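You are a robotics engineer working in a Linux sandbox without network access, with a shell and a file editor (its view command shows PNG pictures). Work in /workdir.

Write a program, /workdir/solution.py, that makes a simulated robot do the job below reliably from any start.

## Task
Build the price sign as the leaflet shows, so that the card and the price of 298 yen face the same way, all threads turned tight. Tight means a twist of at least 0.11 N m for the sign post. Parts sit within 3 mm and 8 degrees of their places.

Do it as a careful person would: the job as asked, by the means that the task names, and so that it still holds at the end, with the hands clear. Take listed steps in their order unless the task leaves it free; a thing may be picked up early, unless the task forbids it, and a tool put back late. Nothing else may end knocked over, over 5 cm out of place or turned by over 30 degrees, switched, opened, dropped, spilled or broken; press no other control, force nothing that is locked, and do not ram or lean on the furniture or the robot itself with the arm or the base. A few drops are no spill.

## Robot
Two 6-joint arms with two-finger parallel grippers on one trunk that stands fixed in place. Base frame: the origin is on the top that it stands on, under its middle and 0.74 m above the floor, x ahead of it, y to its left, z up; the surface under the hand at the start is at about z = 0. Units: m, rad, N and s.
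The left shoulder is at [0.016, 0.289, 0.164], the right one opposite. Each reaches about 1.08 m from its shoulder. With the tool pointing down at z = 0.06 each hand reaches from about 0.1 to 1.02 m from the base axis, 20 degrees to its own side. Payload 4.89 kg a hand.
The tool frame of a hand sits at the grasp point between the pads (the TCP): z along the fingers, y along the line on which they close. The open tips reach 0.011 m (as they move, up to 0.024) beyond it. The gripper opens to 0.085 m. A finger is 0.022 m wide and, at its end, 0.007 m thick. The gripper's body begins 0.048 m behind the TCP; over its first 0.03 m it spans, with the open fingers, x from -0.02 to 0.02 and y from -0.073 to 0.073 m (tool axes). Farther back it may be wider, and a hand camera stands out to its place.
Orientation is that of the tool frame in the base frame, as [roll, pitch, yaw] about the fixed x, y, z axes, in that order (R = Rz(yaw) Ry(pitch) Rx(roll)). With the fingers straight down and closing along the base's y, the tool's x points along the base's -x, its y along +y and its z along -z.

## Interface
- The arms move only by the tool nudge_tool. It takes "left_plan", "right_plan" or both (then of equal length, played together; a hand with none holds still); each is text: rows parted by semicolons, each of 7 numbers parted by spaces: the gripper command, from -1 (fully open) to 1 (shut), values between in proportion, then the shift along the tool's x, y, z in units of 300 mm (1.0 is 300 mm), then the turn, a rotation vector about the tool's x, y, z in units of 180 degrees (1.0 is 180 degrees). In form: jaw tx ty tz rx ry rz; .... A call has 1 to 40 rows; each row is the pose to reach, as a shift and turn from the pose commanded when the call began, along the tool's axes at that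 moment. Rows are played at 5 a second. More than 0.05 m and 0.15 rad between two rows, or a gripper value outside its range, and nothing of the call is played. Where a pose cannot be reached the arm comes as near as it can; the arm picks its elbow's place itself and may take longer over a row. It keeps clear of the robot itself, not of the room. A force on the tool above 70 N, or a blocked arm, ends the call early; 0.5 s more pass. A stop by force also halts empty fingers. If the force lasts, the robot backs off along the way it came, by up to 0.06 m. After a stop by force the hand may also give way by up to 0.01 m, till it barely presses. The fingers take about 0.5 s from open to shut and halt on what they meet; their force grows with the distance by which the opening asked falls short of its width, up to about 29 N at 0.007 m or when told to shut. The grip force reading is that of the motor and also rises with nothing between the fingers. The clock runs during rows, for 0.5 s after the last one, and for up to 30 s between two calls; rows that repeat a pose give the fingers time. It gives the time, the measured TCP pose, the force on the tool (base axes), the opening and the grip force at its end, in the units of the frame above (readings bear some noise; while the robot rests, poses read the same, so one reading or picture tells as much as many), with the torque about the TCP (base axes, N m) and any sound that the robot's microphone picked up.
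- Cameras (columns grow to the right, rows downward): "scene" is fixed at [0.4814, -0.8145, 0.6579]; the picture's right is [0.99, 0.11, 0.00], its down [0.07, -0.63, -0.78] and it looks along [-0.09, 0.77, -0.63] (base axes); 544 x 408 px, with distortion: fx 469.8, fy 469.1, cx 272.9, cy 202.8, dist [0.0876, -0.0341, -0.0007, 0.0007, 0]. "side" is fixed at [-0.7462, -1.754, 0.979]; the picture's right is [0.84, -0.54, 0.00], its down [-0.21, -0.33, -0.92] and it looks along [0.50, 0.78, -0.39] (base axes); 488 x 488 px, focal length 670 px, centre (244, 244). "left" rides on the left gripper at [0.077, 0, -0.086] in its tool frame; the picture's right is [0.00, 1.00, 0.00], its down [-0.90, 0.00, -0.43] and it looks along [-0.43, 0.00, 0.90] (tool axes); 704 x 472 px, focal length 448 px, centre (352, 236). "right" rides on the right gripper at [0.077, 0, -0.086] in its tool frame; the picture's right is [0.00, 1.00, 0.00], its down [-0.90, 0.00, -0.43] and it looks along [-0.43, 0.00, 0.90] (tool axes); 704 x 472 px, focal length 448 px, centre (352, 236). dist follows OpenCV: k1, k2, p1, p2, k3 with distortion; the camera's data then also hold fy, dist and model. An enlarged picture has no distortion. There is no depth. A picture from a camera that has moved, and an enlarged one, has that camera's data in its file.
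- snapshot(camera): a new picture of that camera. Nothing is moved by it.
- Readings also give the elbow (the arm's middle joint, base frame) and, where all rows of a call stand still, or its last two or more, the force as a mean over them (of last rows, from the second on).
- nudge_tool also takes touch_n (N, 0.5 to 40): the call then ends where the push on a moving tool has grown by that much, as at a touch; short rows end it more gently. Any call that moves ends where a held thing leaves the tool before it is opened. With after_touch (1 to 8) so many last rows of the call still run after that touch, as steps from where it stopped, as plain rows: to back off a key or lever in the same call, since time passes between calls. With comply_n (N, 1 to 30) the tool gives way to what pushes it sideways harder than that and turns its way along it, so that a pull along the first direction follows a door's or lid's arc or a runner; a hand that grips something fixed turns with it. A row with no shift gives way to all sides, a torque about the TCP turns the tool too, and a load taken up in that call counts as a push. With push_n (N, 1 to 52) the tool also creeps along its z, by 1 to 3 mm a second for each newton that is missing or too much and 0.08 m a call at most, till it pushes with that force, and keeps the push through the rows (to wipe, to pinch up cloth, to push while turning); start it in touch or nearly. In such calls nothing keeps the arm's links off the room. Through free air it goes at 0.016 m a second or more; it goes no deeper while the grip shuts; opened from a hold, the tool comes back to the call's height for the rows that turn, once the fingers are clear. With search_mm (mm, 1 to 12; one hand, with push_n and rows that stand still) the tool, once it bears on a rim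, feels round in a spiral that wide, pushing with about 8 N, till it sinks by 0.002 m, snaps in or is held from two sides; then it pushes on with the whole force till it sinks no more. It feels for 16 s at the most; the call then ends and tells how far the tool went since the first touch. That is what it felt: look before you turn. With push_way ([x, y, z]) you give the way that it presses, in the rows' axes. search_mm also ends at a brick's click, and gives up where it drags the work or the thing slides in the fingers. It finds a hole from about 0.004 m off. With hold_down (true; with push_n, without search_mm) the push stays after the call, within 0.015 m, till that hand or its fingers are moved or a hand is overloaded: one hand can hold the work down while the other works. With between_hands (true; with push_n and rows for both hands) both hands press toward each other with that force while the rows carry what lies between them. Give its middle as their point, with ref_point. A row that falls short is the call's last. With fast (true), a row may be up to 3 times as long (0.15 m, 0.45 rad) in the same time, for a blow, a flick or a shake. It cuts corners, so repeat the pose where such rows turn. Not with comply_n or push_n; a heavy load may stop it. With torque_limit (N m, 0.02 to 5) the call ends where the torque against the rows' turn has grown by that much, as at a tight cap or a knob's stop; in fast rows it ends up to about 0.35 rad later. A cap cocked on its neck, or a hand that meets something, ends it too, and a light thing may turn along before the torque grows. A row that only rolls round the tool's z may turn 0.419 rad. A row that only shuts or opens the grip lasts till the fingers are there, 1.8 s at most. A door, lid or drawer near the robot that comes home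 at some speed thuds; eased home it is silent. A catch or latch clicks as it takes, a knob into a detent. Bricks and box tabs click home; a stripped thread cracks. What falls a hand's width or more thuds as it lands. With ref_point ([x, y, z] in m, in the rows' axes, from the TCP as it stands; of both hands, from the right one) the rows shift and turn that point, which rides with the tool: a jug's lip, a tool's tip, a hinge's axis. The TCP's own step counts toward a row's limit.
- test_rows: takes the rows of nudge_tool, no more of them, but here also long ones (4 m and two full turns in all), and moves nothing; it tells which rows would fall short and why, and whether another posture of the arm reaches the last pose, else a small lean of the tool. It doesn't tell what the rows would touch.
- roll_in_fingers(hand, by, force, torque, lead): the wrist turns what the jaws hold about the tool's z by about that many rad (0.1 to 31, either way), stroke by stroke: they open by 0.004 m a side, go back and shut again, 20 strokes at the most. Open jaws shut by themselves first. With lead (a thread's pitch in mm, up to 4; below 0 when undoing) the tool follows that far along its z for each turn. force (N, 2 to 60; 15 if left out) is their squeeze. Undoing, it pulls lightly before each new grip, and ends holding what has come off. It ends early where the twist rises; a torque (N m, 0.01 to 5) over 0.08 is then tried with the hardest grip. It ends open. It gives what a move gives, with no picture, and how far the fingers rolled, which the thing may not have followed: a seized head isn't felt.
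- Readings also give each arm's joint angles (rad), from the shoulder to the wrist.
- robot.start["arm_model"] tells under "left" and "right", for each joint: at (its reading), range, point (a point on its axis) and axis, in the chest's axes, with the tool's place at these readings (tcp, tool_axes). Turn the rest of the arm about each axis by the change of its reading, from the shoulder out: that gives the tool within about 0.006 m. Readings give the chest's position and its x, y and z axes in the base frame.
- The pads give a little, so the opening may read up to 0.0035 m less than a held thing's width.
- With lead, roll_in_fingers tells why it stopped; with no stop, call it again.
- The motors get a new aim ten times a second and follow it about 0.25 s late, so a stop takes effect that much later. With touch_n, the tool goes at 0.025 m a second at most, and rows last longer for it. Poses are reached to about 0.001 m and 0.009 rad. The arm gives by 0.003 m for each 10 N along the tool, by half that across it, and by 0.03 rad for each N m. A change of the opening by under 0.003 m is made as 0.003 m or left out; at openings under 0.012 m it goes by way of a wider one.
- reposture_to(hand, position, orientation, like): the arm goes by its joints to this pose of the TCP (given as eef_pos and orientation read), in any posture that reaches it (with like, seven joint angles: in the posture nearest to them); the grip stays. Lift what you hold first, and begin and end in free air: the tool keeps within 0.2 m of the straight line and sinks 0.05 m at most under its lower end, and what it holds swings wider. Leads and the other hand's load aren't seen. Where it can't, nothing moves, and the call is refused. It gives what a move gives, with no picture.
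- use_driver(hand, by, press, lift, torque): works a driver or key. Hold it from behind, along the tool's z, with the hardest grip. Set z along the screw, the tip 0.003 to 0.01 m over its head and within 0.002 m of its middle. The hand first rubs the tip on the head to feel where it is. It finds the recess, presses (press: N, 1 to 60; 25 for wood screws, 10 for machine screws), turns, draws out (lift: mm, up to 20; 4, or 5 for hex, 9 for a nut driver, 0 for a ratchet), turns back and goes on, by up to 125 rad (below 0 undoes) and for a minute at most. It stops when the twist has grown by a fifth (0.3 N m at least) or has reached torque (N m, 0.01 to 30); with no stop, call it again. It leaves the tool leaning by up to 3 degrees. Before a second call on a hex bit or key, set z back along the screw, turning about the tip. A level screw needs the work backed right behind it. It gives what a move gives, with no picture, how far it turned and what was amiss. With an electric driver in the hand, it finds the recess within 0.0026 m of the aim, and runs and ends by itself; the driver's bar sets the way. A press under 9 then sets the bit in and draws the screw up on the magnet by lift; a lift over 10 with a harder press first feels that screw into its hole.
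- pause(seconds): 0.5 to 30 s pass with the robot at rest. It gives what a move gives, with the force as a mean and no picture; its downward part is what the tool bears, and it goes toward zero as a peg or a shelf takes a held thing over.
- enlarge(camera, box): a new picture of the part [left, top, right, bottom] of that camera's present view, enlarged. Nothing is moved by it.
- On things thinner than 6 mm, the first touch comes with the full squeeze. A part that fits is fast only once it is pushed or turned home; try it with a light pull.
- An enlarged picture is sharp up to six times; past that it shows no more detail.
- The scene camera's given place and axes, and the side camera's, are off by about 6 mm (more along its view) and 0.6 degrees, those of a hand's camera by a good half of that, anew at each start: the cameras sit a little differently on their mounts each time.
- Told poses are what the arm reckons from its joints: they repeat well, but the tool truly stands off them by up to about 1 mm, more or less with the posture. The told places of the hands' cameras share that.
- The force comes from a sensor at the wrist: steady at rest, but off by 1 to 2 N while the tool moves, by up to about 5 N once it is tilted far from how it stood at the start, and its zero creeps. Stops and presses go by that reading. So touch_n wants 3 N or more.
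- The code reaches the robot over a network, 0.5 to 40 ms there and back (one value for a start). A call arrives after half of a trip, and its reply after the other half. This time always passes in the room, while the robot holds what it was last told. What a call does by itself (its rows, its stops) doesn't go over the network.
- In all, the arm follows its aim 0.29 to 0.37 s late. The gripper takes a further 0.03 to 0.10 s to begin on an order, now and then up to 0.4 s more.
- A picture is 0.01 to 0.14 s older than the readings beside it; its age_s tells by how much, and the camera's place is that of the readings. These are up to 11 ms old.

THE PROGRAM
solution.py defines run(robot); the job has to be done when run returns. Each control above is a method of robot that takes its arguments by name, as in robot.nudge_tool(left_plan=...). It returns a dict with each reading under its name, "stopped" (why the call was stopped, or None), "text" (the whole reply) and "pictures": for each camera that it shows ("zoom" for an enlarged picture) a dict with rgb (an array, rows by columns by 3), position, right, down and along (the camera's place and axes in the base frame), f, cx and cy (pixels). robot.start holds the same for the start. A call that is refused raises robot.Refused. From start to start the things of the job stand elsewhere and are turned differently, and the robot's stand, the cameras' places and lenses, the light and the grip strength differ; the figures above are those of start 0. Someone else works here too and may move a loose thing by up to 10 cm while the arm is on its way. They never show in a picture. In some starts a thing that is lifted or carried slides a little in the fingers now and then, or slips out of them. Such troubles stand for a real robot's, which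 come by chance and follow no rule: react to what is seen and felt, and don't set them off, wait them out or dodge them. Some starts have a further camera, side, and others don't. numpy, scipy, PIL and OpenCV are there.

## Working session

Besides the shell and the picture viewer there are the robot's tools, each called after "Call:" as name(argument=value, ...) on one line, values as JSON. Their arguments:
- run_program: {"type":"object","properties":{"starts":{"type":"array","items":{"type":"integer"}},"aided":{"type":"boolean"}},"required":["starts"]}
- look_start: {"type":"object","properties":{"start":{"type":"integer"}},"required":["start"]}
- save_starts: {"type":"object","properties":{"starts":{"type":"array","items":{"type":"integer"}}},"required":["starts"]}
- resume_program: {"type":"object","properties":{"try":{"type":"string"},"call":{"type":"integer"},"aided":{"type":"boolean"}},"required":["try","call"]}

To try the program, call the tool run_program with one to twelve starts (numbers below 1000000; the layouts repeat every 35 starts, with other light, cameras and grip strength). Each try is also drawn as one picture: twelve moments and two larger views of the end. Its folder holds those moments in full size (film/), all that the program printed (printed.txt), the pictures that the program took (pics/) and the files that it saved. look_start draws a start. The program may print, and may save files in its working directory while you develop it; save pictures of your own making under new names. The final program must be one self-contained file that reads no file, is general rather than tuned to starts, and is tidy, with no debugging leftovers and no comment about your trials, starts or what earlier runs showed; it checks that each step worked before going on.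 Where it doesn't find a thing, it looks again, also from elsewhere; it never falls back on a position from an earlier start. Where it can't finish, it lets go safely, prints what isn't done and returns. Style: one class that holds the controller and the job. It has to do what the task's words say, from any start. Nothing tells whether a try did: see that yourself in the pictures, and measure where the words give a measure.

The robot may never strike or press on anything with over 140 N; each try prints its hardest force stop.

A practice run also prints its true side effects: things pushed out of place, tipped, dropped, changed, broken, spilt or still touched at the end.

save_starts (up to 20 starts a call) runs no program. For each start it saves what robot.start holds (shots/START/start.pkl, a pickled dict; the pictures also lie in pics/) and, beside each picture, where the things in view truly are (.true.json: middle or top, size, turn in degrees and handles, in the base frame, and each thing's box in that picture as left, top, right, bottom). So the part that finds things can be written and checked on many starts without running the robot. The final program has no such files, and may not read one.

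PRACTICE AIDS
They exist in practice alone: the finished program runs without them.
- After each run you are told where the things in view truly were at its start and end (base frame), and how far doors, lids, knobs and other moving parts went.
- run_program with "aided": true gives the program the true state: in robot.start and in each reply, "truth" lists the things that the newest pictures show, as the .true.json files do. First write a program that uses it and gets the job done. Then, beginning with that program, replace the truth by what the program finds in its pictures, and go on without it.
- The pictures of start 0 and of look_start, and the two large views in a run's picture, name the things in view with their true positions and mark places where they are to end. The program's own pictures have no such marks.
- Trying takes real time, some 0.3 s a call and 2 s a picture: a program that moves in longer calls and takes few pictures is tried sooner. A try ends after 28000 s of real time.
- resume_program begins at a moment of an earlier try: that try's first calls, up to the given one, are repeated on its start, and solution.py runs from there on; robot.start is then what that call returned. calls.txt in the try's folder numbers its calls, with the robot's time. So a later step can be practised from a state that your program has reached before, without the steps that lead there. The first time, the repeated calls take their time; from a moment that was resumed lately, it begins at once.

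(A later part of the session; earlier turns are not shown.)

```bash
cd /workdir/dev; sed -n 1,300p p5_job.py
```

```text
    # ------------------------------------------------------------------ taking

    def look_at_part(self, hand, part):
        """Measures anew where the part stands; tells whether it is about where it was thought to be."""
        views, holder = [self.picture(hand)], part.holder
        if holder:
            fit = self.locate_on_table(views, holder.kind, holder.pose, 0.002, 0.004, holder)
            if fit.count > 40 and fit.share < 0.25:
                return False
            if fit.count > 40 and fit.share > 0.7:
                self.place(holder, fit.pose)
        if holder and part.kind in LEANING:
            fit = self.locate_seated(views, part, part.pose)
        else:
            fit = self.locate_on_table(views, part.kind, part.pose, 0.002, 0.005, part)
        is_seen = fit.share > (SURE if stands(part.pose) else 0.4)
        if is_seen:
            self.place(part, fit.pose)
        return is_seen

    def find_again(self, part, places):
        """Seeks a part that is lost; it may face any way now."""
        self.seek(part, self.empty_slots(part)[::2] if part.kind == "tile" else places + [part.home] * bool(part.home))
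        if part.kind in PRINTS:
            # What cannot be read where it lies is read once it has been set aside.
            with suppress(Trouble):
                self.read([part])

    def approach(self, part, target):
        """Brings a hand just over the part and looks at it on the way; begins anew if it is not there any more."""
        for _ in range(5):
            demands = [(1, 8, 0)] * (not stands(part.pose)) + [(2, 16, -0.02), (np.inf, 16, -0.02)]
            way = next(filter(None, (self.choose_grasp(part, target, *demand) for demand in demands)), None)
            if way is None:
                self.misses.clear()
                raise Trouble(f"no hand gets at the {part.name}")
            hand = way.hand
            self.misses.append(way.tool)
            self.make_way(hand, way.park)
            self.set_opening(hand, way.pinch.opening)
            self.travel(hand, self.stand_off(way.tool))
            if self.look_at_part(hand, part):
                grasp = part.pose @ inverse(way.grip)
                self.follow(hand, self.through([self.aim[hand], self.stand_off(grasp), shift(z=0.03) @ grasp], 0.03))
                if self.look_at_part(hand, part):
                    return way
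                self.go(hand, self.stand_off(grasp))
            self.find_again(part, [])
        raise Trouble(f"the {part.name} is never where it was seen")

    def take(self, part, target):
        """Lifts the part; tells with which hand, and whether that grip can mount it."""
        if part.kind == "card" and abs(part.pose[2, 1]) > 0.6:
            return self.scoop(part), False
        way = self.approach(part, target)
        hand, grasp = way.hand, part.pose @ inverse(way.grip)
        self.play(hand, self.line(self.aim[hand], grasp, 0.005) + [grasp], touch_n=8)
        if self.tool(hand)[2, 3] > grasp[2, 3] + 0.0025:
            raise Trouble(f"the fingers met something on their way to the {part.name}")
        self.move_fingers(hand, 0)
        self.held[hand], part.holder, part.pinch = part, None, way.pinch
        part.grip = self.squared(inverse(self.tool(hand)) @ part.pose, part)
        self.check_hold(hand)
        self.go(hand, shift(z=0.03) @ grasp, 0.012)
        self.check_hold(hand)
        self.misses.clear()
        return hand, way.direct

    @staticmethod
    def squared(grip, part):
        """The grip as the pads make it: the part midway between them and flush with them."""
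        frame = grip @ part.pinch.frame
        side = np.array([0, 1.0 if part.kind in ROUND_KINDS and part.pinch.frame[2, 2] > 0.5 else np.sign(frame[1, 1]), 0])
        axis = unit(frame[:3, 2] * [1, 0, 1])
        square = shift(frame[0, 3], 0, frame[2, 3])
        square[:3, :3] = np.c_[np.cross(side, axis), side, axis]
        return square @ inverse(part.pinch.frame)

    def has_hold(self, hand):
        return abs(self.opening(hand) - self.held[hand].pinch.width) < 0.003 + 0.02 * self.held[hand].pinch.width

    def check_hold(self, hand):
        if not self.has_hold(hand):
            raise Trouble(f"the {self.held[hand].name} is not between the fingers")

    def find_load(self, view, hand):
        """The best fit of a held part that may have slid down or swung between the pads, with the grip that it shows."""
        part, tool, is_own = self.held[hand], self.tool(hand), view.hand == hand
        frame, fits = part.pinch.frame, []
        may_swing = part.kind in (*RAILS, "post") or not is_own or not part.pinch.mounts
        freedom = 0.0002 if is_own and part.pinch.mounts else 0.003, 0.0004, 0.004, 0.004, 0.04 if may_swing else 0.002, 0.003
        guesses = [(drop, 0) for drop in np.arange(-0.005, 0.04, 0.005)] + [(0, 0.15 * k) for k in range(-6, 7) if k and may_swing]
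        for drop, swing in guesses:
            guess = shift(z=-drop) @ tool @ part.grip @ frame @ turn(y=swing) @ inverse(frame)
            fit = self.locate([view], part.kind, guess, freedom, 0.009 if swing else 0.0035, part, frame)
            fit.grip, fit.rating = self.squared(inverse(tool) @ fit.pose, part), fit.share - 2 * abs(drop) - 0.1 * abs(swing)
            fits.append(fit)
        return max(fits, key=lambda fit: fit.rating * (fit.count > 12))

    def look_at_load(self, view, hand):
        """Notes a slide or swing of the held part that its hand's own camera shows; tells whether that camera can tell."""
        part = self.held[hand]
        self.check_hold(hand)
        if part.kind == "card":
            return False
        fit, coarse = self.find_load(view, hand), 2 if part.kind in RAILS else 1
        change = inverse(part.grip) @ fit.grip
        if fit.share > SURE and (abs(change[2, 3]) > 0.0025 * coarse or np.linalg.norm(rotation_vector(change)) > 0.04 * coarse):
            part.grip, part.pose = fit.grip, fit.pose
        return fit.share > 0.65 and part.kind not in RAILS and part.pinch.mounts and abs(part.grip[2, 2]) > 0.85

    def second_look(self, hand, place, final):
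        """Measures the held part from the side with the other hand's camera, against what it is to go on."""
        part, other = self.held[hand], OTHER[hand]
        outline = self.corners(part.kind)
        points = np.vstack([moved(part.pose, outline[outline[:, 2] < 0.02] * 1.05),
                            moved(shift(z=place.entry + 0.001) @ final, outline[outline[:, 2] == 0])])
        options = [option for side in (1, -1) for option in self.vantages(other, points, side * self.aim[hand][:3, 1])]
        self.set_opening(other, FULL_OPENING)
        options.sort(key=lambda option: -option.rating)
        poses = next(filter(None, (self.way_to(other, option.tool) for option in options[:6])), None)
        if poses is None:
            return
        parked = self.aim[other]
        self.follow(other, poses)
        view = self.picture(other)
        fit = self.locate_with_load([view], place.holder, (0.002, 0.002, 0.001, 0, 0, 0.005), 0.004)
        if fit.share > 0.4:
            view.tool = place.holder.pose @ inverse(fit.pose) @ view.tool
        fit = self.find_load(view, hand)
        if fit.share > 0.5:
            part.grip, part.pose = fit.grip, fit.pose
        self.travel(other, parked)

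    # ------------------------------------------------------------------ picking up the card when it lies flat

    def scoop_way(self, card, pose, spare):
        """How a finger gets under the top edge of the card at this pose and how the shut hand lifts that edge,
        with that much room to spare for the palm; or None."""
        side, ways = np.sign(pose[2, 1]), []
        raised = pose @ turn(x=-side * max(SCOOP_SLOPE - np.arcsin(pose[2, 2]), 0))
        lift = shift(*moved(raised, [0, 0, 0.09]) - moved(pose, [0, 0, 0.09]) + 0.002 * UP)
        for hand, yaw, bearing in product(HANDS, (0, np.pi), PARKS[:2]):
            held = shift(z=0.09 - SCOOP_DEPTH) @ turn(z=yaw) @ DOWN @ shift(z=-self.tip_reach(SCOOP_OPENING))
            end, under = raised @ held, inverse(lift) @ raised @ shift(y=side * (SCOOP_OPENING / 2 - 0.002)) @ held
            start = shift(*0.01 * unit(pose[:3, 2] * [1, 1, 0])) @ under
            way = Record(hand=hand, park=bearing, start=start, under=under, end=end, grip=inverse(held), pinch=card.pinch)
            spheres = np.vstack([self.hand_shape(tool, SCOOP_OPENING)[-6:] for tool in (start, under)])
            parked = self.park_pose(OTHER[hand], bearing)
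            gap = min(self.work_gap(hand, tool, SCOOP_OPENING, parked, card) for tool in (start @ shift(z=-0.06), start, under, end))
            if (gap > -0.004 and self.hand_shape(under, SCOOP_OPENING)[:, 2].min() > 0.005 and self.room_gap(spheres, card) > spare
                    and any(self.placing(hand, card, way, self.pose_of(slot), [0], parked)[1] > 0 for slot in self.empty_slots(card))):
                way.rating = min(gap, 0.003) + 0.0005 * (bearing - abs(self.arm_shape(hand, start).roll))
                ways.append(way)
        return max(ways, key=lambda way: way.rating, default=None)

    def scoop(self, card):
        """Takes the lying card by its top edge, or by either long edge if its print is hidden; tells with which hand."""
        card.pinch = PINCHES["card"][0]
        for _ in range(3):
            if way := next(filter(None, (self.scoop_way(card, pose, 0.011) for pose in self.readings(card))), None):
                break
            self.lay_on_rack(card)
            self.find_again(card, [])
        else:
            raise Trouble("no finger gets under the card")
        hand = way.hand
        self.make_way(hand, way.park)
        self.set_opening(hand, SCOOP_OPENING)
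        self.travel(hand, way.start @ shift(z=-0.06))
        if self.play(hand, self.through([self.aim[hand], way.start, way.under], 0.005) + [way.under], touch_n=8):
            raise Trouble("the fingers met something on their way under the card")
        self.move_fingers(hand, 0)
        self.go(hand, way.end, 0.01)
        self.held[hand], card.holder, card.grip = card, None, way.grip
        self.go(hand, shift(z=0.04) @ way.end, 0.012)
        self.check_hold(hand)
        return hand

    def readings(self, card):
        """The poses that the card may have, for all that is known of its print."""
        return [card.pose] if card.is_read else [card.pose, self.upended(card)]

    def carry_plan(self, card):
        """Poses for the lying card's middle that bring it onto a rack with its top edge jutting out, and both tools in that frame."""
        face_up = card.pose[2, 1] < 0
        middle = shift(z=0.045) @ turn(z=np.pi * (not face_up)) @ inverse(ON_ITS_BACK)
        goals = [rack.pose @ flat(0, 0, 0.023, yaw) @ shift(along, SHAPES[rack.kind][0, 3 + (quarter + 1) % 2] - 0.012) @ turn(z=skew)
                 for rack in (self.the("card rack"), self.the("tile rack")) for quarter, yaw in enumerate(ROUND[::3])
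                 for along in ((0,) if quarter % 2 else (0, -0.05, 0.05)) for skew in (0, 0.3, -0.3)]
        pairs = [(pose @ middle, goal) for pose in self.readings(card) for goal in goals]
        pairs.sort(key=lambda pair: apart(*pair) + 0.1 * abs(wrapped(heading(pair[0]) - heading(pair[1]))))
        outline = moved(inverse(middle), self.corners("card"))

        def has_room(hand, tool, other_tool):
            alone, paired = (self.body_gap(hand, tool, CLAMP_OPENING, other)
                             for other in (self.park_pose(OTHER[hand], PARKS[-1]), other_tool))
            return alone > -0.008 and paired > -0.035 and self.room_gap(
                np.vstack([self.hand_shape(tool, CLAMP_OPENING), self.arm_shape(hand, tool).far]), card) > -0.003

        def is_clear(pose, tools, gap):
            return (self.room_gap(np.pad(moved(pose, outline), ((0, 0), (0, 1))), card) > gap
                    and all(has_room(hand, pose @ tools[hand], pose @ tools[OTHER[hand]]) for hand in tools))
        for start, goal in pairs:
            if not is_clear(shift(z=0.004) @ goal, {}, 0.003) or not self.scoop_way(card, goal @ inverse(middle), 0.018):
                continue
            for *yaws, end in product((0, np.pi), repeat=3):
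                tools = {hand: turn(z=end + side) @ flat(-0.096, 0, self.tip_reach(CLAMP_OPENING) - 0.002, yaw) @ DOWN
                         for hand, side, yaw in zip(HANDS, (0, np.pi), yaws)}
                for height in (0.06, 0.1, 0.2) if is_clear(start, tools, -1) and is_clear(goal, tools, -1) else ():
                    keys = [start, self.at_height(start, height), self.at_height(goal, height), goal]
                    if all(is_clear(pose, tools, 0.015) for pose in self.line(*keys[1:3], 0.03)):
                        for step in np.arange(0.006, 0.036, 0.002):
                            if len(poses := self.through(keys, step)) < 35:
                                return [start] * 5 + poses + [goal], tools
        raise Trouble("the two hands find no way to lift the card")

    def lay_on_rack(self, card):
        """Clamps the lying card between the sides of the finger tips of both hands and lays it on a rack."""
        poses, tools = self.carry_plan(card)
        beside = {hand: poses[0] @ shift(np.sign(tool[0, 3]) * 0.005, 0, -0.002) @ tool for hand, tool in tools.items()}
        self.make_way("right", PARKS[0])
        for hand in ("right", "left"):
            self.set_opening(hand, CLAMP_OPENING)
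            self.travel(hand, beside[hand] @ shift(z=-0.03))
        rows = {}
        for hand in HANDS:
            if self.play(hand, self.line(self.aim[hand], beside[hand], 0.003) + [beside[hand]], touch_n=3):
                self.play(hand, [self.aim[hand] @ shift(z=-0.001)] * 2)
            if self.tool(hand)[2, 3] > beside[hand][2, 3] + 0.009:
                raise Trouble("a finger does not get down beside the card")
            rows |= self.plan(hand, [pose @ inverse(poses[0]) @ self.aim[hand] for pose in poses])
        self.reading = self.robot.nudge_tool(**rows, push_n=18, between_hands=True)
        self.aim = {hand: self.tool(hand) for hand in HANDS}
        card.pose = poses[-1] @ inverse(poses[0]) @ card.pose
        for hand in HANDS:
            outward = unit((self.aim[hand] - self.aim[OTHER[hand]])[:3, 3])
            self.go(hand, shift(*0.008 * outward + 0.002 * UP) @ self.aim[hand], 0.004)
        for hand in HANDS:
            self.go(hand, shift(z=0.06) @ self.aim[hand])

    # ------------------------------------------------------------------ putting in place

    def lookout(self, hand, goal, entry):
        """The tool's pose for a look at the goal: over it, or beside it if the held part would hide it."""
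        part = self.held[hand]
        over = shift(z=entry + 0.05) @ goal @ inverse(part.grip)
        if part.kind not in RAILS:
            return over
        ahead = unit(over[:3, 0] * [1, 1, 0])
        return max((shift(*0.04 * ahead + side * over[:3, 1] + 0.01 * UP) @ over for side in (0.09, -0.09)),
                   key=lambda tool: min(self.travel_gaps(hand, tool)[:2]))

    def find_holder(self, hand, holder, views):
        """Looks for a holder that does not show as it should: from either side with the same hand, then with the other."""
        start = self.aim[hand]
        for side in (0.08, -0.08):
            if poses := self.way_within_reach(hand, shift(*side * start[:3, 1] + 0.06 * UP) @ start):
                self.follow(hand, poses)
                views.append(self.picture(hand))
            if self.track(views, holder):
                return
        self.seek_holder(holder, views)
        self.make_way(hand, PARKS[0])

    def hover(self, hand, place, from_the_side):
        """Brings the held part over its place, wherever that is now, and measures both; gives the part's goal."""
        part, holder, is_found = self.held[hand], place.holder, False
        for _ in range(4):
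            angle, gap = self.placing(hand, part, part, holder.pose @ place.seat, TURNS[part.kind])
            if gap < -0.004:
                raise Trouble(f"the {part.name} sits too far askew in the fingers")
            seat, grip = place.seat @ turn(z=angle), part.grip
            self.travel(hand, self.lookout(hand, holder.pose @ seat, place.entry))
            view = self.picture(hand)
            is_plain = self.look_at_load(view, hand)
            if not self.confirm([view], holder) and not is_found:
                self.find_holder(hand, holder, [view])
                is_found = True
                continue
            goal = holder.pose @ seat
            if part.kind == "flag":
                goal = self.on_card(view, goal)
            if from_the_side or not is_plain:
                self.go(hand, shift(z=place.entry + 0.04) @ goal @ inverse(part.grip) if part.kind in RAILS else self.aim[hand], 0.02)
                self.second_look(hand, place, goal)
            if np.linalg.norm(rotation_vector(inverse(grip) @ part.grip)) < 0.06:
                return goal
        raise Trouble(f"the {part.name} does not get over its place")

    def on_card(self, view, goal):
        """The flag's goal moved onto the card's top edge, as the card leans in its slot."""
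        card = self.the("card")
        fit = self.locate_seated([view], card, card.pose)
        edge = moved(inverse(goal) @ fit.pose @ turn(x=fit.lean), [0, 0, 0.09])
        return goal @ shift(y=edge[1] * (fit.share > 0.5))

    def height_over(self, hand, goal):
        return (self.tool(hand) @ self.held[hand].grip)[2, 3] - goal[2, 3]
```

```bash
cd /workdir/dev; sed -n 301,560p p5_job.py; cat p6_run.py
```

```text
    def lower(self, hand, goal, force):
        """Lowers the held part, slowly where it may meet something, till it bears; tells how far above the goal."""
        way, drops = self.height_over(hand, goal) + 0.007, [0.0]
        while drops[-1] < way:
            drops.append(drops[-1] + (0.005 if 0.008 < drops[-1] < way - 0.02 else 0.002))
        self.play(hand, [shift(z=-min(drop, way)) @ self.aim[hand] for drop in drops[1:] + [way]], touch_n=force)
        self.check_hold(hand)
        return self.height_over(hand, goal)

    def feel_in(self, hand):
        """Pushes the held part down on the rim that it bears on and feels round for the opening."""
        self.play(hand, [self.aim[hand]] * 3, push_n=8, search_mm=4, push_way=(-UP @ self.aim[hand][:3, :3]).tolist())
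        self.aim[hand] = self.tool(hand)
        self.check_hold(hand)

    def insert(self, hand, goal, entry):
        """Feels the held part into its seat; tells whether it bears there."""
        part = self.held[hand]
        least, most = BEARING.get(part.kind, (-0.005, 0.005))
        mouth = shift(z=entry + 0.006) @ goal @ inverse(part.grip)
        self.go(hand, shift(z=0.025) @ mouth, 0.02)
        if not self.play(hand, self.line(self.aim[hand], mouth, 0.005), touch_n=5):
            self.play(hand, [shift(*(mouth - self.tool(hand))[:3, 3]) @ self.aim[hand]] * 2)
            self.lower(hand, goal, 5)
        if self.height_over(hand, goal) > max(most, entry - 0.005):
            self.feel_in(hand)
        if self.height_over(hand, goal) > (most if part.kind == "post" else 0.002):
            self.lower(hand, goal, 10)
        if self.height_over(hand, goal) > most and part.kind not in RAILS:
            self.look_at_load(self.picture(hand), hand)
        height = self.height_over(hand, goal)
        if not least < height < most:
            self.go(hand, shift(z=entry + 0.03 - height) @ self.aim[hand], 0.01)
        return least < height < most

    def put(self, hand, place):
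        """Carries the held part to a place and puts it in by sight and touch; gives its pose there."""
        for attempt in range(3):
            goal = self.hover(hand, place, attempt > 0)
            if self.insert(hand, goal, place.entry):
                return goal
        raise Trouble(f"the {self.held[hand].name} does not go into its place")

    def let_go(self, hand, pose, holder=None):
        """Opens the fingers and draws back from the part, which stays at this pose on the holder or settles on the table."""
        part, self.held[hand] = self.held[hand], None
        part.holder = holder
        self.place(part, pose if holder else resting(part.kind, pose)[0])
        self.move_fingers(hand, min(part.pinch.width + 0.014, part.pinch.opening))
        self.draw_back(hand)

    def set_aside(self, hand, target):
        """Puts the held part in a slot or on the table, to take it anew."""
        part = self.held[hand]
        self.look_at_load(self.picture(hand), hand)
        place = self.stopover(hand, target, 1) or self.stopover(hand, None, 1)
        if place is None:
            raise Trouble(f"there is no room to set the {part.name} down")
        if place.holder:
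            part.home = place
            self.let_go(hand, self.put(hand, place), place.holder)
            if not part.is_read:
                self.read([part])
        else:
            self.travel(hand, shift(z=0.05) @ place.seat @ inverse(part.grip))
            self.look_at_load(self.picture(hand), hand)
            self.go(hand, shift(z=0.03) @ place.seat @ inverse(part.grip), 0.02)
            self.lower(hand, resting(part.kind, place.seat)[0], 4)
            self.let_go(hand, place.seat)
            if part.kind in RAILS and not (stands(part.pose) and part.is_read):
                self.find_again(part, [])

    def put_down(self, hand):
        """Lowers the held part onto the table just as it sits in the fingers, or else onto what is under it, and lets go."""
        part = self.held[hand]
        goal, = resting(part.kind, turn(*rotation_vector(part.pose)))
        goal[:2, 3] = part.pose[:2, 3]
        for place in islice(self.free_spots(hand, part, resting(part.kind, turn(*rotation_vector(DOWN @ part.grip)))), 40):
            if poses := self.way_within_reach(hand, shift(z=0.05) @ place.seat @ inverse(part.grip)):
                self.follow(hand, poses)
                goal = place.seat
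                break
        self.lower(hand, shift(z=-0.01) @ goal, 4)
        self.let_go(hand, part.pose)

    # ------------------------------------------------------------------ screwing a post on

    def run_down(self, hand):
        """Rolls the post's rod between the fingers till its thread is snug."""
        for _ in range(4):
            reply = self.robot.roll_in_fingers(hand=hand, by=12.0, force=20, torque=0.09, lead=1.25)
            self.reading = reply
            self.aim[hand] = self.tool(hand)
            self.set_opening(hand, self.opening(hand))
            if reply["stopped"]:
                return
        raise Trouble("the post's thread does not take")

    def sleeve_grip(self, post):
        """The hand, its park for the other arm and its pose on the post's thick sleeve that leave most room to turn."""
        def rating(option):
            hand, bearing, tool = option
            poses = [self.about(post, -angle) @ tool @ shift(z=-back) for angle in (0, 0.3, 0.6) for back in (0, 0.03, 0.07)]
            gap = min(self.work_gap(hand, pose, 0.045, self.park_pose(OTHER[hand], bearing), post) for pose in poses)
            roll = rotation_vector(inverse(tool) @ self.aim[hand])[2]
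            return min(gap, 0.012) + 0.002 * (hand == self.busy) + 0.001 * bearing - 0.003 * abs(roll)
        centre = shift(*post.pose[:3, 3] + 0.026 * UP)
        tools = [centre @ turn(z=yaw) @ turn(y=-0.66) @ DOWN @ shift(0.004, 0, -PINCH_DEPTH) for yaw in np.arange(24) * np.pi / 12]
        return max(product(HANDS, PARKS[:2], tools), key=rating)

    @staticmethod
    def about(post, angle):
        return shift(*post.pose[:3, 3]) @ turn(z=angle) @ shift(*-post.pose[:3, 3])

    def twist(self, hand, post):
        """The torque that the post puts on the hand, about the post's axis."""
        lever = self.tool(hand)[:3, 3] - post.pose[:3, 3]
        return self.reading[hand + "_torque"][2] + np.cross(lever, self.force(hand))[2]

    def mean_twist(self, hand, post, count):
        twists = [self.twist(hand, post)]
        for _ in range(count - 1):
            self.reading = self.robot.pause(seconds=0.5)
            twists.append(self.twist(hand, post))
        return np.mean(twists)

    def tighten(self, post):
        """Turns the post by its sleeve, which gives the fingers more hold than the rod, to the firm end of its thread."""
        for stroke in range(4):
            hand, bearing, tool = self.sleeve_grip(post)
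            self.make_way(hand, bearing)
            self.set_opening(hand, 0.045)
            self.travel(hand, tool @ shift(z=-0.07))
            self.go(hand, tool @ shift(z=-0.03), 0.02)
            fit = self.locate_with_load([self.picture(hand)], self.sign, (0.002, 0.002, 0, 0, 0, 0.02), 0.005)
            if fit.share < 0.35 or apart(fit.pose @ post.seat, post.pose) > 0.004:
                raise Trouble("the foot is not where it was")
            if self.play(hand, self.line(self.aim[hand], tool, 0.005) + [tool], touch_n=8):
                raise Trouble("the fingers met something on their way to the post's sleeve")
            zero, twists = self.mean_twist(hand, post, 6), [0.0]
            self.move_fingers(hand, 0)
            for angle in np.linspace(0.033, 0.6, 18):
                self.play(hand, [self.about(post, -angle) @ tool] * 3)
                twists.append(self.mean_twist(hand, post, 2) - zero)
                if min(twists[-2:]) > FIRM:
                    break
            self.move_fingers(hand, 0.045)
            self.go(hand, self.aim[hand] @ shift(z=-0.07), 0.02)
            if min(twists[-2:]) > FIRM or stroke and np.mean(twists[-6:]) > TIGHT:
                return
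        raise Trouble("the post does not get tight")

    # ------------------------------------------------------------------ the job

    def is_home(self, part, place):
        off = inverse(place.seat) @ part.seat if part.holder is place.holder else shift(1)
        return np.abs(off[:3, 3]).max() < 0.003 and off[2, 2] > np.cos(0.1) and (part.kind not in LEANING or off[0, 0] > 0)

    def check_seat(self, hand, part):
        """Looks whether the part that was let go still sits where it was put."""
        fit = self.locate_seated([self.picture(hand)], part, part.pose)
        if fit.share < 0.4 or np.abs((fit.pose - part.pose)[:3, 3]).max() > 0.003:
            raise Trouble(f"the {part.name} did not stay in its place")

    def straighten(self, hand, tool):
        """The card has play in its slot: pinches the flag at the tool's pose, over the slot, till the card stands upright."""
        card = self.the("card")
        for _ in range(3):
            fit = self.locate_seated([self.picture(hand)], card, card.pose)
            if fit.share < 0.5 or abs(fit.lean) < 0.02:
                return
            self.set_opening(hand, 0.03)
            self.go(hand, tool @ shift(z=-0.05))
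            self.go(hand, tool, 0.01)
            for opening in (0, 0.008, 0.026):
                self.move_fingers(hand, opening)
            self.go(hand, tool @ shift(z=-0.06), 0.02)

    def try_mounting(self, part, target):
        for _ in range(6):
            hand, direct = self.take(part, target)
            if direct and part.is_read:
                break
            self.set_aside(hand, target)
        else:
            raise Trouble(f"no grip on the {part.name} suits its place")
        goal = self.put(hand, target)
        if part.kind == "post":
            self.run_down(hand)
        if part.kind == "flag":
            lean = shift(*(self.pose_of(target) - goal)[:3, 3])
            goal = lean @ goal
            self.go(hand, lean @ self.aim[hand], 0.002)
        tool = self.aim[hand]
        self.let_go(hand, goal, self.sign)
        self.check_seat(hand, part)
        if part.kind == "flag":
            self.straighten(hand, tool)

    def still_holds(self, hand):
        """Tells whether the hand has its part yet; opens the fingers if it has lost it."""
        part = self.held[hand]
        if part:
            self.play(hand, [self.aim[hand]] * 3)
            if not self.has_hold(hand):
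                self.held[hand], part.pose = None, self.at_height(part.pose, 0)
                self.move_fingers(hand, part.pinch.opening)
        return bool(self.held[hand])

    def free_hands(self, target=None):
        """After a mishap: puts down what is still held and draws the hands back."""
        for hand in HANDS:
            with suppress(*self.mishaps):
                if self.still_holds(hand):
                    self.set_aside(hand, target)
            if self.still_holds(hand):
                self.put_down(hand)
            if self.aim[hand][2, 3] < 0.25:
                self.draw_back(hand)

    def mount(self, name, x, height, entry):
        """One step of the leaflet, tried anew after each mishap."""
        seat = shift(x, 0, height)
        target = Record(holder=self.sign, seat=seat, entry=entry)
        loose = [thing for thing in self.things if thing.name == name and thing.holder is not self.sign]
        part = min(loose, key=lambda thing: apart(thing.pose, self.sign.pose @ seat))
        deadline = self.reading["clock"] + PATIENCE
        for attempt in range(10):
            try:
                if attempt:
                    self.free_hands(target)
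                    self.find_again(part, [target])
                if not self.is_home(part, target):
                    self.try_mounting(part, target)
                return self.tighten(part) if name == "post" else None
            except self.mishaps as mishap:
                print(f"{name}: {mishap}")
            if self.reading["clock"] > deadline:
                break
        raise Trouble(f"the {name} could not be mounted")

    def build(self):
        """Does the leaflet's steps in their order, as far as they succeed, and leaves the hands empty and clear."""
        steps = list(STEPS)
        try:
            self.survey()
            while steps:
                self.mount(*steps[0])
                steps.pop(0)
        except self.mishaps as mishap:
            print(f"Giving up: {mishap}.")
            with suppress(*self.mishaps):
                self.free_hands()
        for hand in HANDS:
            with suppress(*self.mishaps):
                self.park(hand)
        print("Not done: " + ", ".join(name for name, *_ in steps) + "." if steps else "The sign is built.")


def run(robot):
    SignBuilder(robot).build()
```

```bash
cd /workdir/dev; cat x_log.py; cat x_drop.py; cat p1_looks.py
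```

```text
import pickle, traceback, time
NAMES = {'sign foot': 'foot', 'sign post': 'post', 'black price rail': 'black rail', 'red card rail': 'red rail', 'two tile': 'tile 2', 'nine tile': 'tile 9', 'eight tile': 'tile 8', 'five tile': 'tile 5',
         'yen tile': 'tile yen', 'spacer tube': 'tube', 'red end cap': 'cap', 'croquette card': 'card', 'orange offer flag': 'flag', 'peg block': 'peg block', 'tile rack': 'tile rack', 'card rack': 'card rack', 'price sign leaflet': 'leaflet'}
def true_thing(t):
    name = NAMES.get(t['name'])
    if name is None: return None
    pose = flat(*t['centre'][:2], t['foot_top_z'][0], np.radians(t['yaw']))
    if name == 'leaflet': pose = pose @ shift(y=-0.0965)
    return Record(name=name, kind='tile' if name.startswith('tile ') and name != 'tile rack' else name, pose=pose, seat=None, holder=None, grip=None, tilt=t['tilt'], centre=np.array(t['centre']))
def mm(v): return '[' + ' '.join('%.1f' % (a * 1000) for a in np.ravel(v)) + ']'
class Spy:
    def __init__(s, robot): s.r = robot; s.start = robot.start; s.truth = []; s.n = 0; s.Refused = robot.Refused
    def __getattr__(s, name):
        def call(**k):
            out = getattr(s.r, name)(**k); s.n += 1
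            if name in ('snapshot', 'enlarge'): s.truth = out.get('truth') or []
            s.last = out
            return out
        return call
class Logged(SignBuilder):
    def __init__(self, robot):
        super().__init__(Spy(robot)); self.n = 0; self.logf = open('log.txt', 'w'); self.tag = 'survey'
    def log(self, *a): print('%.0f c%d v%d' % (self.reading['clock'], self.robot.n, self.n - 1), *a, file=self.logf, flush=True)
    def true(self, kind, pose): return min([t for t in map(true_thing, self.robot.truth) if t and t.kind == kind], key=lambda t: np.linalg.norm((t.pose - pose)[:3, 3]), default=None)
    def err(self, kind, pose):
        t = self.true(kind, pose)
        return '' if t is None else 'true-est %s tilt %s' % (mm(pose[:3, :3].T @ (t.centre - moved(pose, [0, 0, self.corners(kind)[:, 2].max() / 2]))), t.tilt)
    def picture(self, hand, window=None):
        v = super().picture(hand, window); name = 'v%03d_%s' % (self.n, self.tag.replace(' ', '')); self.n += 1
        cv2.imwrite(name + '.png', v.rgb[:, :, ::-1].astype(np.uint8))
        strip = lambda t: {k: (vars(x) if k == 'pinch' and x else getattr(x, 'name', 1) if isinstance(x, Record) else x) for k, x in vars(t).items() if k != 'first'}
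        pickle.dump(dict(hand=hand, tool=v.tool, f=v.f, cx=v.centre[0] + .5, cy=v.centre[1] + .5, opening=self.opening(hand), other_opening=self.opening(OTHER[hand]), aims={h: self.tool(h) for h in HANDS},
            things=[strip(t) for t in self.things], held=self.held[self.busy] and strip(self.held[self.busy]), busy=self.busy, truth=self.robot.truth, mounts=self.mounts, greys=self.greys), open(name + '.pkl', 'wb'))
        return v
    def tagged(self, tag, f, *a):
        old, self.tag = self.tag, tag
        try: return f(*a)
        finally: self.tag = old
    def fit(self, *a, **k):
        self.last = super().fit(*a, **k); self.fits.append(self.last); return self.last
    fits = []
    def shares(self):
        s = ' '.join('%.2f/%d' % (f.share, f.count) for f in self.fits[-3:]); self.fits = []; return s
    def search(self, views, kind, *a):
        out = super().search(views, kind, *a); self.shares()
        not self.sign and (not out or out[0].share < 0.75 - 0.25 * (kind == 'leaflet')) and self.log('  search', kind, len(views), [('%.2f/%.2f' % (f.score, f.share), f.pose[:2, 3].round(3).tolist()) for f in out[:2]]); return out
    def read(self, parts):
        self.tagged('read', super().read, parts); self.log('read', self.shares(), [round(float(p.print.mean()), 2) if hasattr(p, 'print') else 'up %.2f' % p.pose[2, 2] for p in parts])
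    def seek(self, thing, places=()):
        self.log('SEEK', thing.name); was = thing.pose
        self.tagged(thing.name + '_seek', super().seek, thing, places); self.shares()
        self.log('SOUGHT', thing.name, was[:3, 3].round(3), '->', thing.pose[:3, 3].round(3), 'up %.2f' % thing.pose[2, 2], 'on', thing.holder and thing.holder.name, self.err(thing.kind, thing.pose))
    def sightings(self, views, thing, *a):
        t = time.process_time(); out = list(super().sightings(views, thing, *a)); self.fits = []
        self.log('  sight', len(views), '%.0fs' % (time.process_time() - t), [('%.2f/%d' % (f.rating, f.count), f.pose[:3, 3].round(3).tolist(), round(f.pose[2, 2], 2)) for f in sorted(out, key=lambda f: -f.rating * (f.count > 25))[:1]]); return out
    def straighten(self, h, tool):
        self.tagged('straight', super().straighten, h, tool); self.log('  STRAIGHT', self.shares(), self.err('card', self.the('card').pose))
    def look_at_part(self, h, part):
        was = part.pose; self.fits = []; ok = self.tagged(part.name + '_look', super().look_at_part, h, part)
        self.log('  look', 'ok' if ok else 'NOTSEEN', self.shares(), mm((inverse(was) @ part.pose)[:2, 3]), self.err(part.kind, part.pose)); return ok
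    def take(self, part, target): return self.tagged(part.name + '_first', super().take, part, target)
    def put(self, h, place): return self.tagged(self.held[h].name + '_held', super().put, h, place)
    def find_load(self, view, h):
        part = self.held[h]; f = super().find_load(view, h); c = inverse(part.grip) @ f.grip; self.fits = []
        self.log('  load' if view.hand == h else '  side', '%.2f/%d' % (f.share, f.count), mm(c[[0, 2], 3]), '%.1fdeg' % np.degrees(rotation_vector(c)[1]), self.err(part.kind, self.tool(h) @ f.grip)); return f
    def second_look(self, h, place, final):
        n = self.n; self.tagged(self.held[h].name + '_side', super().second_look, h, place, final)
        if n == self.n: self.log('  NO SIDE VIEW')
    def feel_in(self, h):
        t = self.tool(h); super().feel_in(h); self.log('  FELT', mm((self.tool(h) - t)[:3, 3]), str(self.reading['stopped'])[29:90])
    def insert(self, h, goal, entry):
        ok = super().insert(h, goal, entry)
        if not ok: self.log('  INSERT FAILED')
        return ok
    def confirm(self, views, holder):
        was = holder.pose; ok = super().confirm(views, holder); f = self.last; self.fits = []
        self.log('  confirm', holder.name, 'ok' if ok else 'NO', '%.2f/%d w%.2f' % (f.share, f.count, f.worst), 'doubt', mm(f.doubt[:2]), mm((inverse(was) @ f.pose)[:2, 3]), self.err(holder.kind, f.pose)); return ok
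    def seek_holder(self, holder, views):
        self.log('SEEKHOLDER', holder.name); self.tagged('holder', super().seek_holder, holder, views)
    def choose_grasp(self, part, goal, stops, tries, least):
        way = super().choose_grasp(part, goal, stops, tries, least)
        way and tries > 3 and self.log('grasp', part.name, way.hand, 'tilt %.0f' % np.degrees(np.arccos(-way.grip[2, 2].clip(-1, 1))), 'w%.0f lean %.0f' % (way.pinch.width * 1000, np.degrees(np.arccos(-way.tool[2, 2].clip(-1, 1)))), 'gap %.3f' % way.gap, 'direct' if way.direct else 'ASIDE'); return way
    def play(self, hand, poses, **options):
        stopped = super().play(hand, poses, **options)
        if stopped and 'as much as was asked' not in stopped and 'search_mm' not in options: self.log('  STOP', stopped[:110])
        sound = {k: v for k, v in self.reading.items() if 'sound' in k or 'heard' in k or 'mic' in k}
        if sound: self.log('  SOUND', sound)
        return stopped
    def lower(self, h, goal, force):
        left = super().lower(h, goal, force); self.log('  lowered', force, 'left %.1f' % (left * 1000), '' if self.reading['stopped'] else 'NOSTOP'); return left
    def mean_twist(self, h, post, count):
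        t = super().mean_twist(h, post, count); self.tw.append(t); return t
    def tighten(self, post):
        self.tw = []
        try: self.tagged('tight', super().tighten, post)
        finally: self.log('  tight', self.busy, ' '.join('%.2f' % (t - self.tw[0]) for t in self.tw[1:][-6:]))
    def locate_with_load(self, *a):
        f = super().locate_with_load(*a)
        if self.tag == 'tight': self.log('  footcheck %.2f/%d' % (f.share, f.count), mm((inverse(a[1].pose) @ f.pose)[:2, 3]))
        return f
    def run_down(self, h):
        z = self.tool(h)[2, 3]; super().run_down(h); self.log('  rundown', mm(self.tool(h)[2, 3] - z), self.reading['stopped'][:60])
    def check_seat(self, h, part):
        self.fits = []
        try: self.tagged(part.name + '_after', super().check_seat, h, part)
        finally: f = self.last; self.log('  SEAT', part.name, self.shares(), mm((inverse(part.pose) @ f.pose)[:3, 3]), self.err(part.kind, part.pose))
    def follow(self, h, poses):
        try: super().follow(h, poses)
        except Trouble as t:
            self.log('  FOLLOW', mm(poses[-1][:3, 3]), 'z', poses[-1][:3, 2].round(2), 'at', mm(self.tool(h)[:3, 3]), [f.name for f in traceback.extract_stack()[-6:-1] if f.name != 'tagged'], 'TEXT', self.reading['text'][:400].replace('\n', ' '))
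            pickle.dump(dict(poses=poses, hand=h, reading={k: v for k, v in self.reading.items() if k not in ('pictures', 'truth')}), open('follow%03d.pk' % self.robot.n, 'wb')); raise
    def put_down(self, h): self.log('  PUTDOWN'); super().put_down(h)
def run(robot):
    b = Logged(robot); show = print
    globals()['print'] = lambda *a, **k: show(*a, **k) if k else b.log('TROUBLE' if 'is built' not in a[0] else 'BUILT', *a)
    try: b.build(); b.log('DONE cpu %.0f' % time.process_time())
    except Exception:
        b.log('FAIL', traceback.format_exc().splitlines()[-1], [l.split(', in ')[-1] + l.split('line')[1].split(',')[0] for l in traceback.format_exc().splitlines() if ', in ' in l])
        robot.pause(seconds=1); b.tag = 'fail'; b.picture(b.busy)
class Dropper(Logged):
    todo = (); armed = False; first = 2
    def survey(self):
        super().survey(); seed = int(self.things[1].pose[0, 3] * 1e6); self.rng = np.random.default_rng(seed)
        self.todo = [str(self.rng.choice(x)) for x in (['post', 'post', 'black rail'], ['tile 2', 'tile 9'], ['tile 8', 'tile yen'], ['tube', 'red rail', 'tube'], ['cap', 'flag', 'flag'])]
    def take(self, part, target):
        out = super().take(part, target)
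        if part.name in self.todo: self.todo.remove(part.name); self.armed = True
        return out
    def travel(self, hand, goal):
        if not (self.armed and self.held[hand]): return super().travel(hand, goal)
        self.armed = False; poses = self.way_to(hand, goal); k = int(self.rng.integers(min(self.first, len(poses) - 3), min(14, len(poses) - 2))); part = self.held[hand]
        back = inverse(self.aim[hand]); self.set_opening(hand, part.pinch.width + 0.01)
        rows = [[1.0 if i < k else self.jaw[hand], *(back @ p)[:3, 3] / 0.3, *rotation_vector(back @ p) / np.pi] for i, p in enumerate(poses[:k + 2])]
        reply = self.robot.nudge_tool(**{hand + '_plan': '; '.join(' '.join('%.6f' % v for v in r) for r in rows)})
        self.aim[hand] = poses[k + 1]; self.keep_reading(hand, reply); self.play(hand, [self.aim[hand]] * 2)
        raise Trouble('DROPPED row %d from %.2f' % (k, part.pose[2, 3]))
Logged = Dropper
# What the cameras see of each thing: convex pieces, each with the tint that sets it off and whether it belongs to
# the thing's outline or is a mark on its surface.
def block(length, width, bottom, top, x=0.0):
    return np.unique(list(product((x - length / 2, x + length / 2), (-width / 2, width / 2), (bottom, top))), axis=0)


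def rounded(length, width, height, radius):
    """A block with all its edges rounded."""
    insets = radius * (1 - np.cos(np.radians([0, 45, 90])))
    return np.vstack([block(length - 2 * a, width - 2 * a, b, height - b) for a, b in zip(insets, insets[::-1])])


def rings(*sizes, x=0.0):
    """Points on level circles, each given by its diameter and height."""
    angles = np.arange(28) * np.pi / 14
    return np.vstack([np.c_[x + diameter / 2 * np.cos(angles), diameter / 2 * np.sin(angles), np.full(28, z)] for diameter, z in sizes])


def sheet(left, right, front, back):
    """A patch on the leaflet's slope."""
    return np.array([(x, y, 0.002 + 1.428 * y) for x in (left, right) for y in (front, back)])


def body(tint, *pieces):
    return [(tint, True, piece) for piece in pieces]


def marks(tint, *pieces):
    return [(tint, False, piece) for piece in pieces]


RAIL_BODY = [block(0.21, 0.017, 0, 0.022), *(rings((0.025, 0), (0.025, 0.022), x=x) for x in STUDS)]
STAR = [np.array([(0.03 * np.cos(angle), y, 0.0416 + 0.024 * np.sin(angle)) for angle in ROUND[first::3] + np.pi / 12
                  for y in (-0.002, 0.002)]) for first in range(3)]
LOOKS = {
    "foot": body("dark", rounded(0.26, 0.09, 0.01, 0.003)) + marks("bright", *(rings((0.0062, 0.021), x=x) for x in STUDS)),
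    "post": marks("bright", rings((0.022, 0.04)), rings((0.0066, 0.151))),
    "black rail": body("dark", *RAIL_BODY) + marks("dim", *(block(0.038, 0.0054, 0.022, 0.022, x) for x in SLOTS)),
    "red rail": body("red", *RAIL_BODY) + marks("dim", block(0.172, 0.005, 0.022, 0.022)),
    "tile": body("yellow", block(0.036, 0.005, 0, 0.056)) + marks("any", block(0.036, 0.005, 0.056, 0.056)),
    "tube": marks("shiny", rings((0.022, 0.052))) + marks("dark", rings((0.0126, 0.052)))
    + body("any", rings((0.022, 0), (0.022, 0.052))),
    "cap": body("red", rings((0.022, 0), (0.022, 0.019), (0.017, 0.0235), (0.006, 0.026))),
    "card": marks("bright", block(0.17, 0.004, 0.09, 0.09)) + body("shiny", block(0.17, 0.004, 0, 0.09)),
    "flag": body("orange", block(0.04, 0.0184, 0, 0.016), *STAR),
    "peg block": body("wood", rounded(0.15, 0.06, 0.012, 0.0015)),
    "tile rack": body("wood", block(0.26, 0.044, 0, 0.02)) + marks("dim", *(block(0.038, 0.0056, 0.02, 0.02, x) for x in RACK_SLOTS)),
    "card rack": body("wood", block(0.2, 0.06, 0, 0.02)),
    "leaflet": marks("ink", sheet(0.059, 0.193, 0.012, 0.036)) + marks("bright", sheet(-0.21, 0.21, 0, 0.184)),
}
LOOKS_LYING = {**LOOKS, "card": body("shiny", block(0.17, 0.004, 0, 0.09)), "tube": body("bright", rings((0.022, 0), (0.022, 0.052))),
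               "post": body("bright", rings((0.022, 0), (0.022, 0.04)), rings((0.01, 0.04), (0.01, 0.151)))}
BODY = {kind: pieces[0][0] for kind, pieces in LOOKS.items() if pieces[0][1]}


def looks(kind, pose):
    return (LOOKS if stands(pose) else LOOKS_LYING)[kind]


def resting(kind, *rotations):
    """The poses of a part that rests on the table, turned like this."""
    corners = np.vstack([piece for *_, piece in LOOKS[kind] + LOOKS_LYING[kind]])
    return [shift(z=-moved(rotation, corners)[:, 2].min()) @ rotation for rotation in rotations]


# How a part may come to rest when it falls over, the plainest pose first.
ON_ITS_BACK = turn(x=-np.pi / 2)
FALLEN = {"post": resting("post", turn(y=1.625)), "tube": resting("tube", turn(y=np.pi / 2)), "cap": resting("cap", turn(y=np.pi / 2)),
          **dict.fromkeys(RAILS, resting("red rail", ON_ITS_BACK, turn(y=0.15))),
          "card": resting("card", *(turn(*slope) @ ON_ITS_BACK for slope in ((0, 0), (0.24, 0), (0, 0.13), (0.65, 0), (1.15, 0)))),
          "flag": resting("flag", turn(x=-0.14) @ ON_ITS_BACK, turn(y=1.33)),
          "tile": resting("tile", *(turn(*slope) @ ON_ITS_BACK
                                    for slope in ((0, 0), (0.55, 0), (0, 0.55), (1.1, 0), (0, 1.2), (0, np.pi / 2))))}
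# A tile or the card that drops into a slot askew stands on a corner and bears on the slot's end.
COCKED = {kind: [shift(side * corner) @ turn(y=side * angle) @ shift(-side * half) for side in (1, -1) for corner, angle in ways]
          for kind, half, ways in (
              ("tile", 0.018, [(0.0185 * np.cos(2 * angle), angle) for angle in np.radians([10, 21, 33, 45, 57, 68])]),
              ("card", 0.085, [(x, np.arctan(0.014 / (x + 0.086))) for x in np.arange(0.002, 0.08, 0.011)]))}
# The card on each of its four edges, in a slot's frame.
ON_EDGE = resting("card", *(turn(y=angle) @ shift(z=-0.045) for angle in ROUND[::3]))
# How a part is put down on its way from upside down to upright.
LAID = {**{kind: [rests[0] @ turn(z=yaw) for yaw in (0, np.pi)] for kind, rests in FALLEN.items()}, "card": ON_EDGE[1::2]}
# By the width that it is held across: how a fallen rail has to lean when it is let go, to tip on by a quarter turn.
TIPPED = {width: [shift(z=0.02) @ rest for rest in resting("red rail", turn(x=angle), turn(x=-angle))]
          for width, angle in ((0.022, np.radians(38)), (0.017, np.radians(123)))}
FAINT = 0.03
# The least and the most redness, yellowness and brightness (the table's is 1) of each tint.
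COLOURS = {"red": ((0.27, -0.1, 0.2), (1, 0.13, 1.1)), "orange": ((0.22, 0.14, 0.2), (1, 0.6, 1.1)),
           "yellow": ((-0.05, 0.26, 0.4), (0.15, 1, 2)), "wood": ((0.045, 0.075, 0.55), (0.16, 0.25, 1.5)),
           "dark": ((-0.06, -0.08, 0), (0.05, 0.04, 0.62)), "ink": ((-0.06, -0.08, 0), (1, 0.08, 0.62)),
           **dict.fromkeys(("bright", "shiny"), ((-0.05, -0.1, 1.16), (0.07, 0.08, 9)))}
# What stands on the table and how many of it, in the order in which it is looked for.
STOCK = {"foot": 1, "tile rack": 1, "card rack": 1, "peg block": 1, "red rail": 1, "black rail": 1, "leaflet": 1,
         "post": 2, "flag": 1, "cap": 2, "tube": 2}
TABLE = (-0.2, -0.7), (0.72, 0.68)
FAR_SIDE = (0.25, -0.7), TABLE[1]
CELL = 0.002
# Where the right hand's camera first looks down from (x, y, yaw), and the parts of its picture that show the fingers.
SURVEY = (0.24, -0.02, 0.4), (0.42, -0.05, 0), (0.4, -0.4, 0), (0.27, -0.34, 0)
FINGER_WINDOWS = (0, 295, 264, 472), (440, 295, 704, 472)
SURE = 0.55
# Points on the printed part of a face, in rows from the top.
PRINTS = {kind: np.array([[(x, -front, z) for x in np.linspace(-half, half, 25)] for z in np.linspace(top, bottom, 33)])
          for kind, (half, front, top, bottom) in {"tile": (0.016, 0.0026, 0.054, 0.017), "card": (0.08, 0.0035, 0.085, 0.025)}.items()}
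# Points on a rail's top, in rows along its slots.
PRINTS.update(dict.fromkeys(RAILS, np.array([[(slot + x, y, 0.022) for slot in SLOTS for x in np.linspace(-0.014, 0.014, 8)]
                                             for y in np.linspace(-0.006, 0.006, 13)])))
MARKS = "2", "5", "8", "9", "yen"
GLYPHS = np.array([[[sign == "#" for sign in glyph] for glyph in row.split()] for row in """\
    ...#####...  .#########.  ...#####...  ...#####...  ...........
    .#########.  .#########.  .#########.  ..########.  ...........
    .##########  .####......  ##########.  .##########  ...........
    #####..####  .###.......  ####...####  .####..####  ...........
    #####..####  .########..  ####..#####  #####..####  ###########
    .#....#####  .#########.  .#########.  #####..####  ##..###..##
    ......####.  .####.#####  .########..  .##########  ##...#...##
    .....####..  .......####  ##########.  .##########  ##...#...##
    ....#####..  .......####  ####...####  ...########  ###########
    ..#####....  ####...####  ####..#####  .......####  ###########
    ..####.....  #####..####  ####..#####  .####..####  ##.......##
    .##########  ###########  ##########.  .####.#####  ##.......##
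    ###########  .#########.  .#########.  .#########.  ##......###
    ###########  ..#######..  ..#######..  ..#######..  ##.....####""".splitlines()], float).swapaxes(0, 1)

# A finger as boxes (length, distance from the pad's face, width, back and front end behind the tip) ...
FINGER = [(0.0235, -0.0004, 0.008, 0.04, -0.0008), (0.022, 0.002, 0.02, 0.08, 0.01), (0.042, 0.002, 0.07, 0.1, 0.039)]
# ... and the edges that the camera sees of it when it is fully open (mm).
FINGER_EDGES = [("dark", (10.16, 43.8, 9.05), (10.16, 48.1, 9.05)),
                ("dark", (-6, 42.6, 11.25), (6, 42.6, 11.25)),
                ("dark", (-10.97, 42.633, -22.75), (-10.97, 42.606, 5.25)),
                ("dark", (10.97, 49.175, 6.25), (10.97, 49.18, 0.25)),
                ("bright", (10.97, 49.184, -3.75), (10.97, 49.204, -23.75)),
                ("bright", (10.97, 48.64, -26.14), (10.97, 45.14, -26.14))]
```

```bash
cd /workdir; cat dev/sub.py; ls runs | tail -20; grep -n "roll_in" runs/040_start356/calls.txt | cut -c1-260; cat runs/0[34]*/log.txt | grep -h rundown | sed 's/.*\] //' | sed 's/[0-9.]\+/N/g' | sort | uniq -c; cat dev/t52.py
```

```text
def sub(f,a,b):
    s=open(f).read(); assert s.count(a)==1,(f,a,s.count(a)); open(f,'w').write(s.replace(a,b))
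def cut(f,a,b,new):
    s=open(f).read(); i=s.index(a); j=s.index(b,i+1) if b else len(s); open(f,'w').write(s[:i]+new+s[j:])
038_start209
039_start209
040_start350
040_start351
040_start352
040_start353
040_start354
040_start355
040_start356
040_start357
040_start358
040_start359
040_start360
040_start361
041_start351
041_start356
041_start358
041_start359
041_start360
042_start356
48:48 125.3 s roll_in_fingers
165:165 317.2 s roll_in_fingers
166:166 357.9 s roll_in_fingers
     10 the twist at the wrist rose to the torque asked for
from t31 import *
import collections
runs=sorted(glob.glob('/workdir/runs/02[89]_*')+glob.glob('/workdir/runs/030_*'))[int(sys.argv[1])::2]; out=[]
for run in runs:
    r=Plan(run)
    for tag in ('blackrail_side','redrail_side','card_side'):
        ns=[int(f.split('/v')[-1][:3]) for f in r.files if tag in f]
        if not ns: continue
        v=r.at(ns[-1]); fit=r.locate_with_load([v],r.sign,(0.002,0.002,0,0,0,0.02),0.005); r.place(r.sign,fit.pose)
        for name,x,h,e in STEPS[3:12]:
            kind='tile' if name.startswith('tile') else name; pose=r.sign.pose@shift(x,0,h)
            there=[t for t in r.things if t.holder is r.sign and t.kind==kind and apart(t.pose,pose)<0.01]
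            if not there and (tag,kind) not in (('blackrail_side','tile'),('blackrail_side','tube'),('redrail_side','cap'),('redrail_side','red rail')): continue
            p=there[0] if there else Record(kind=kind,pose=pose)
            f=r.locate_seated([v],p,p.pose); out.append((kind,tag[:3],bool(there),f.share,f.count,np.abs((f.pose-p.pose)[:3,3]).max()))
pickle.dump(out,open('r%s.pk'%sys.argv[1],'wb'))
```

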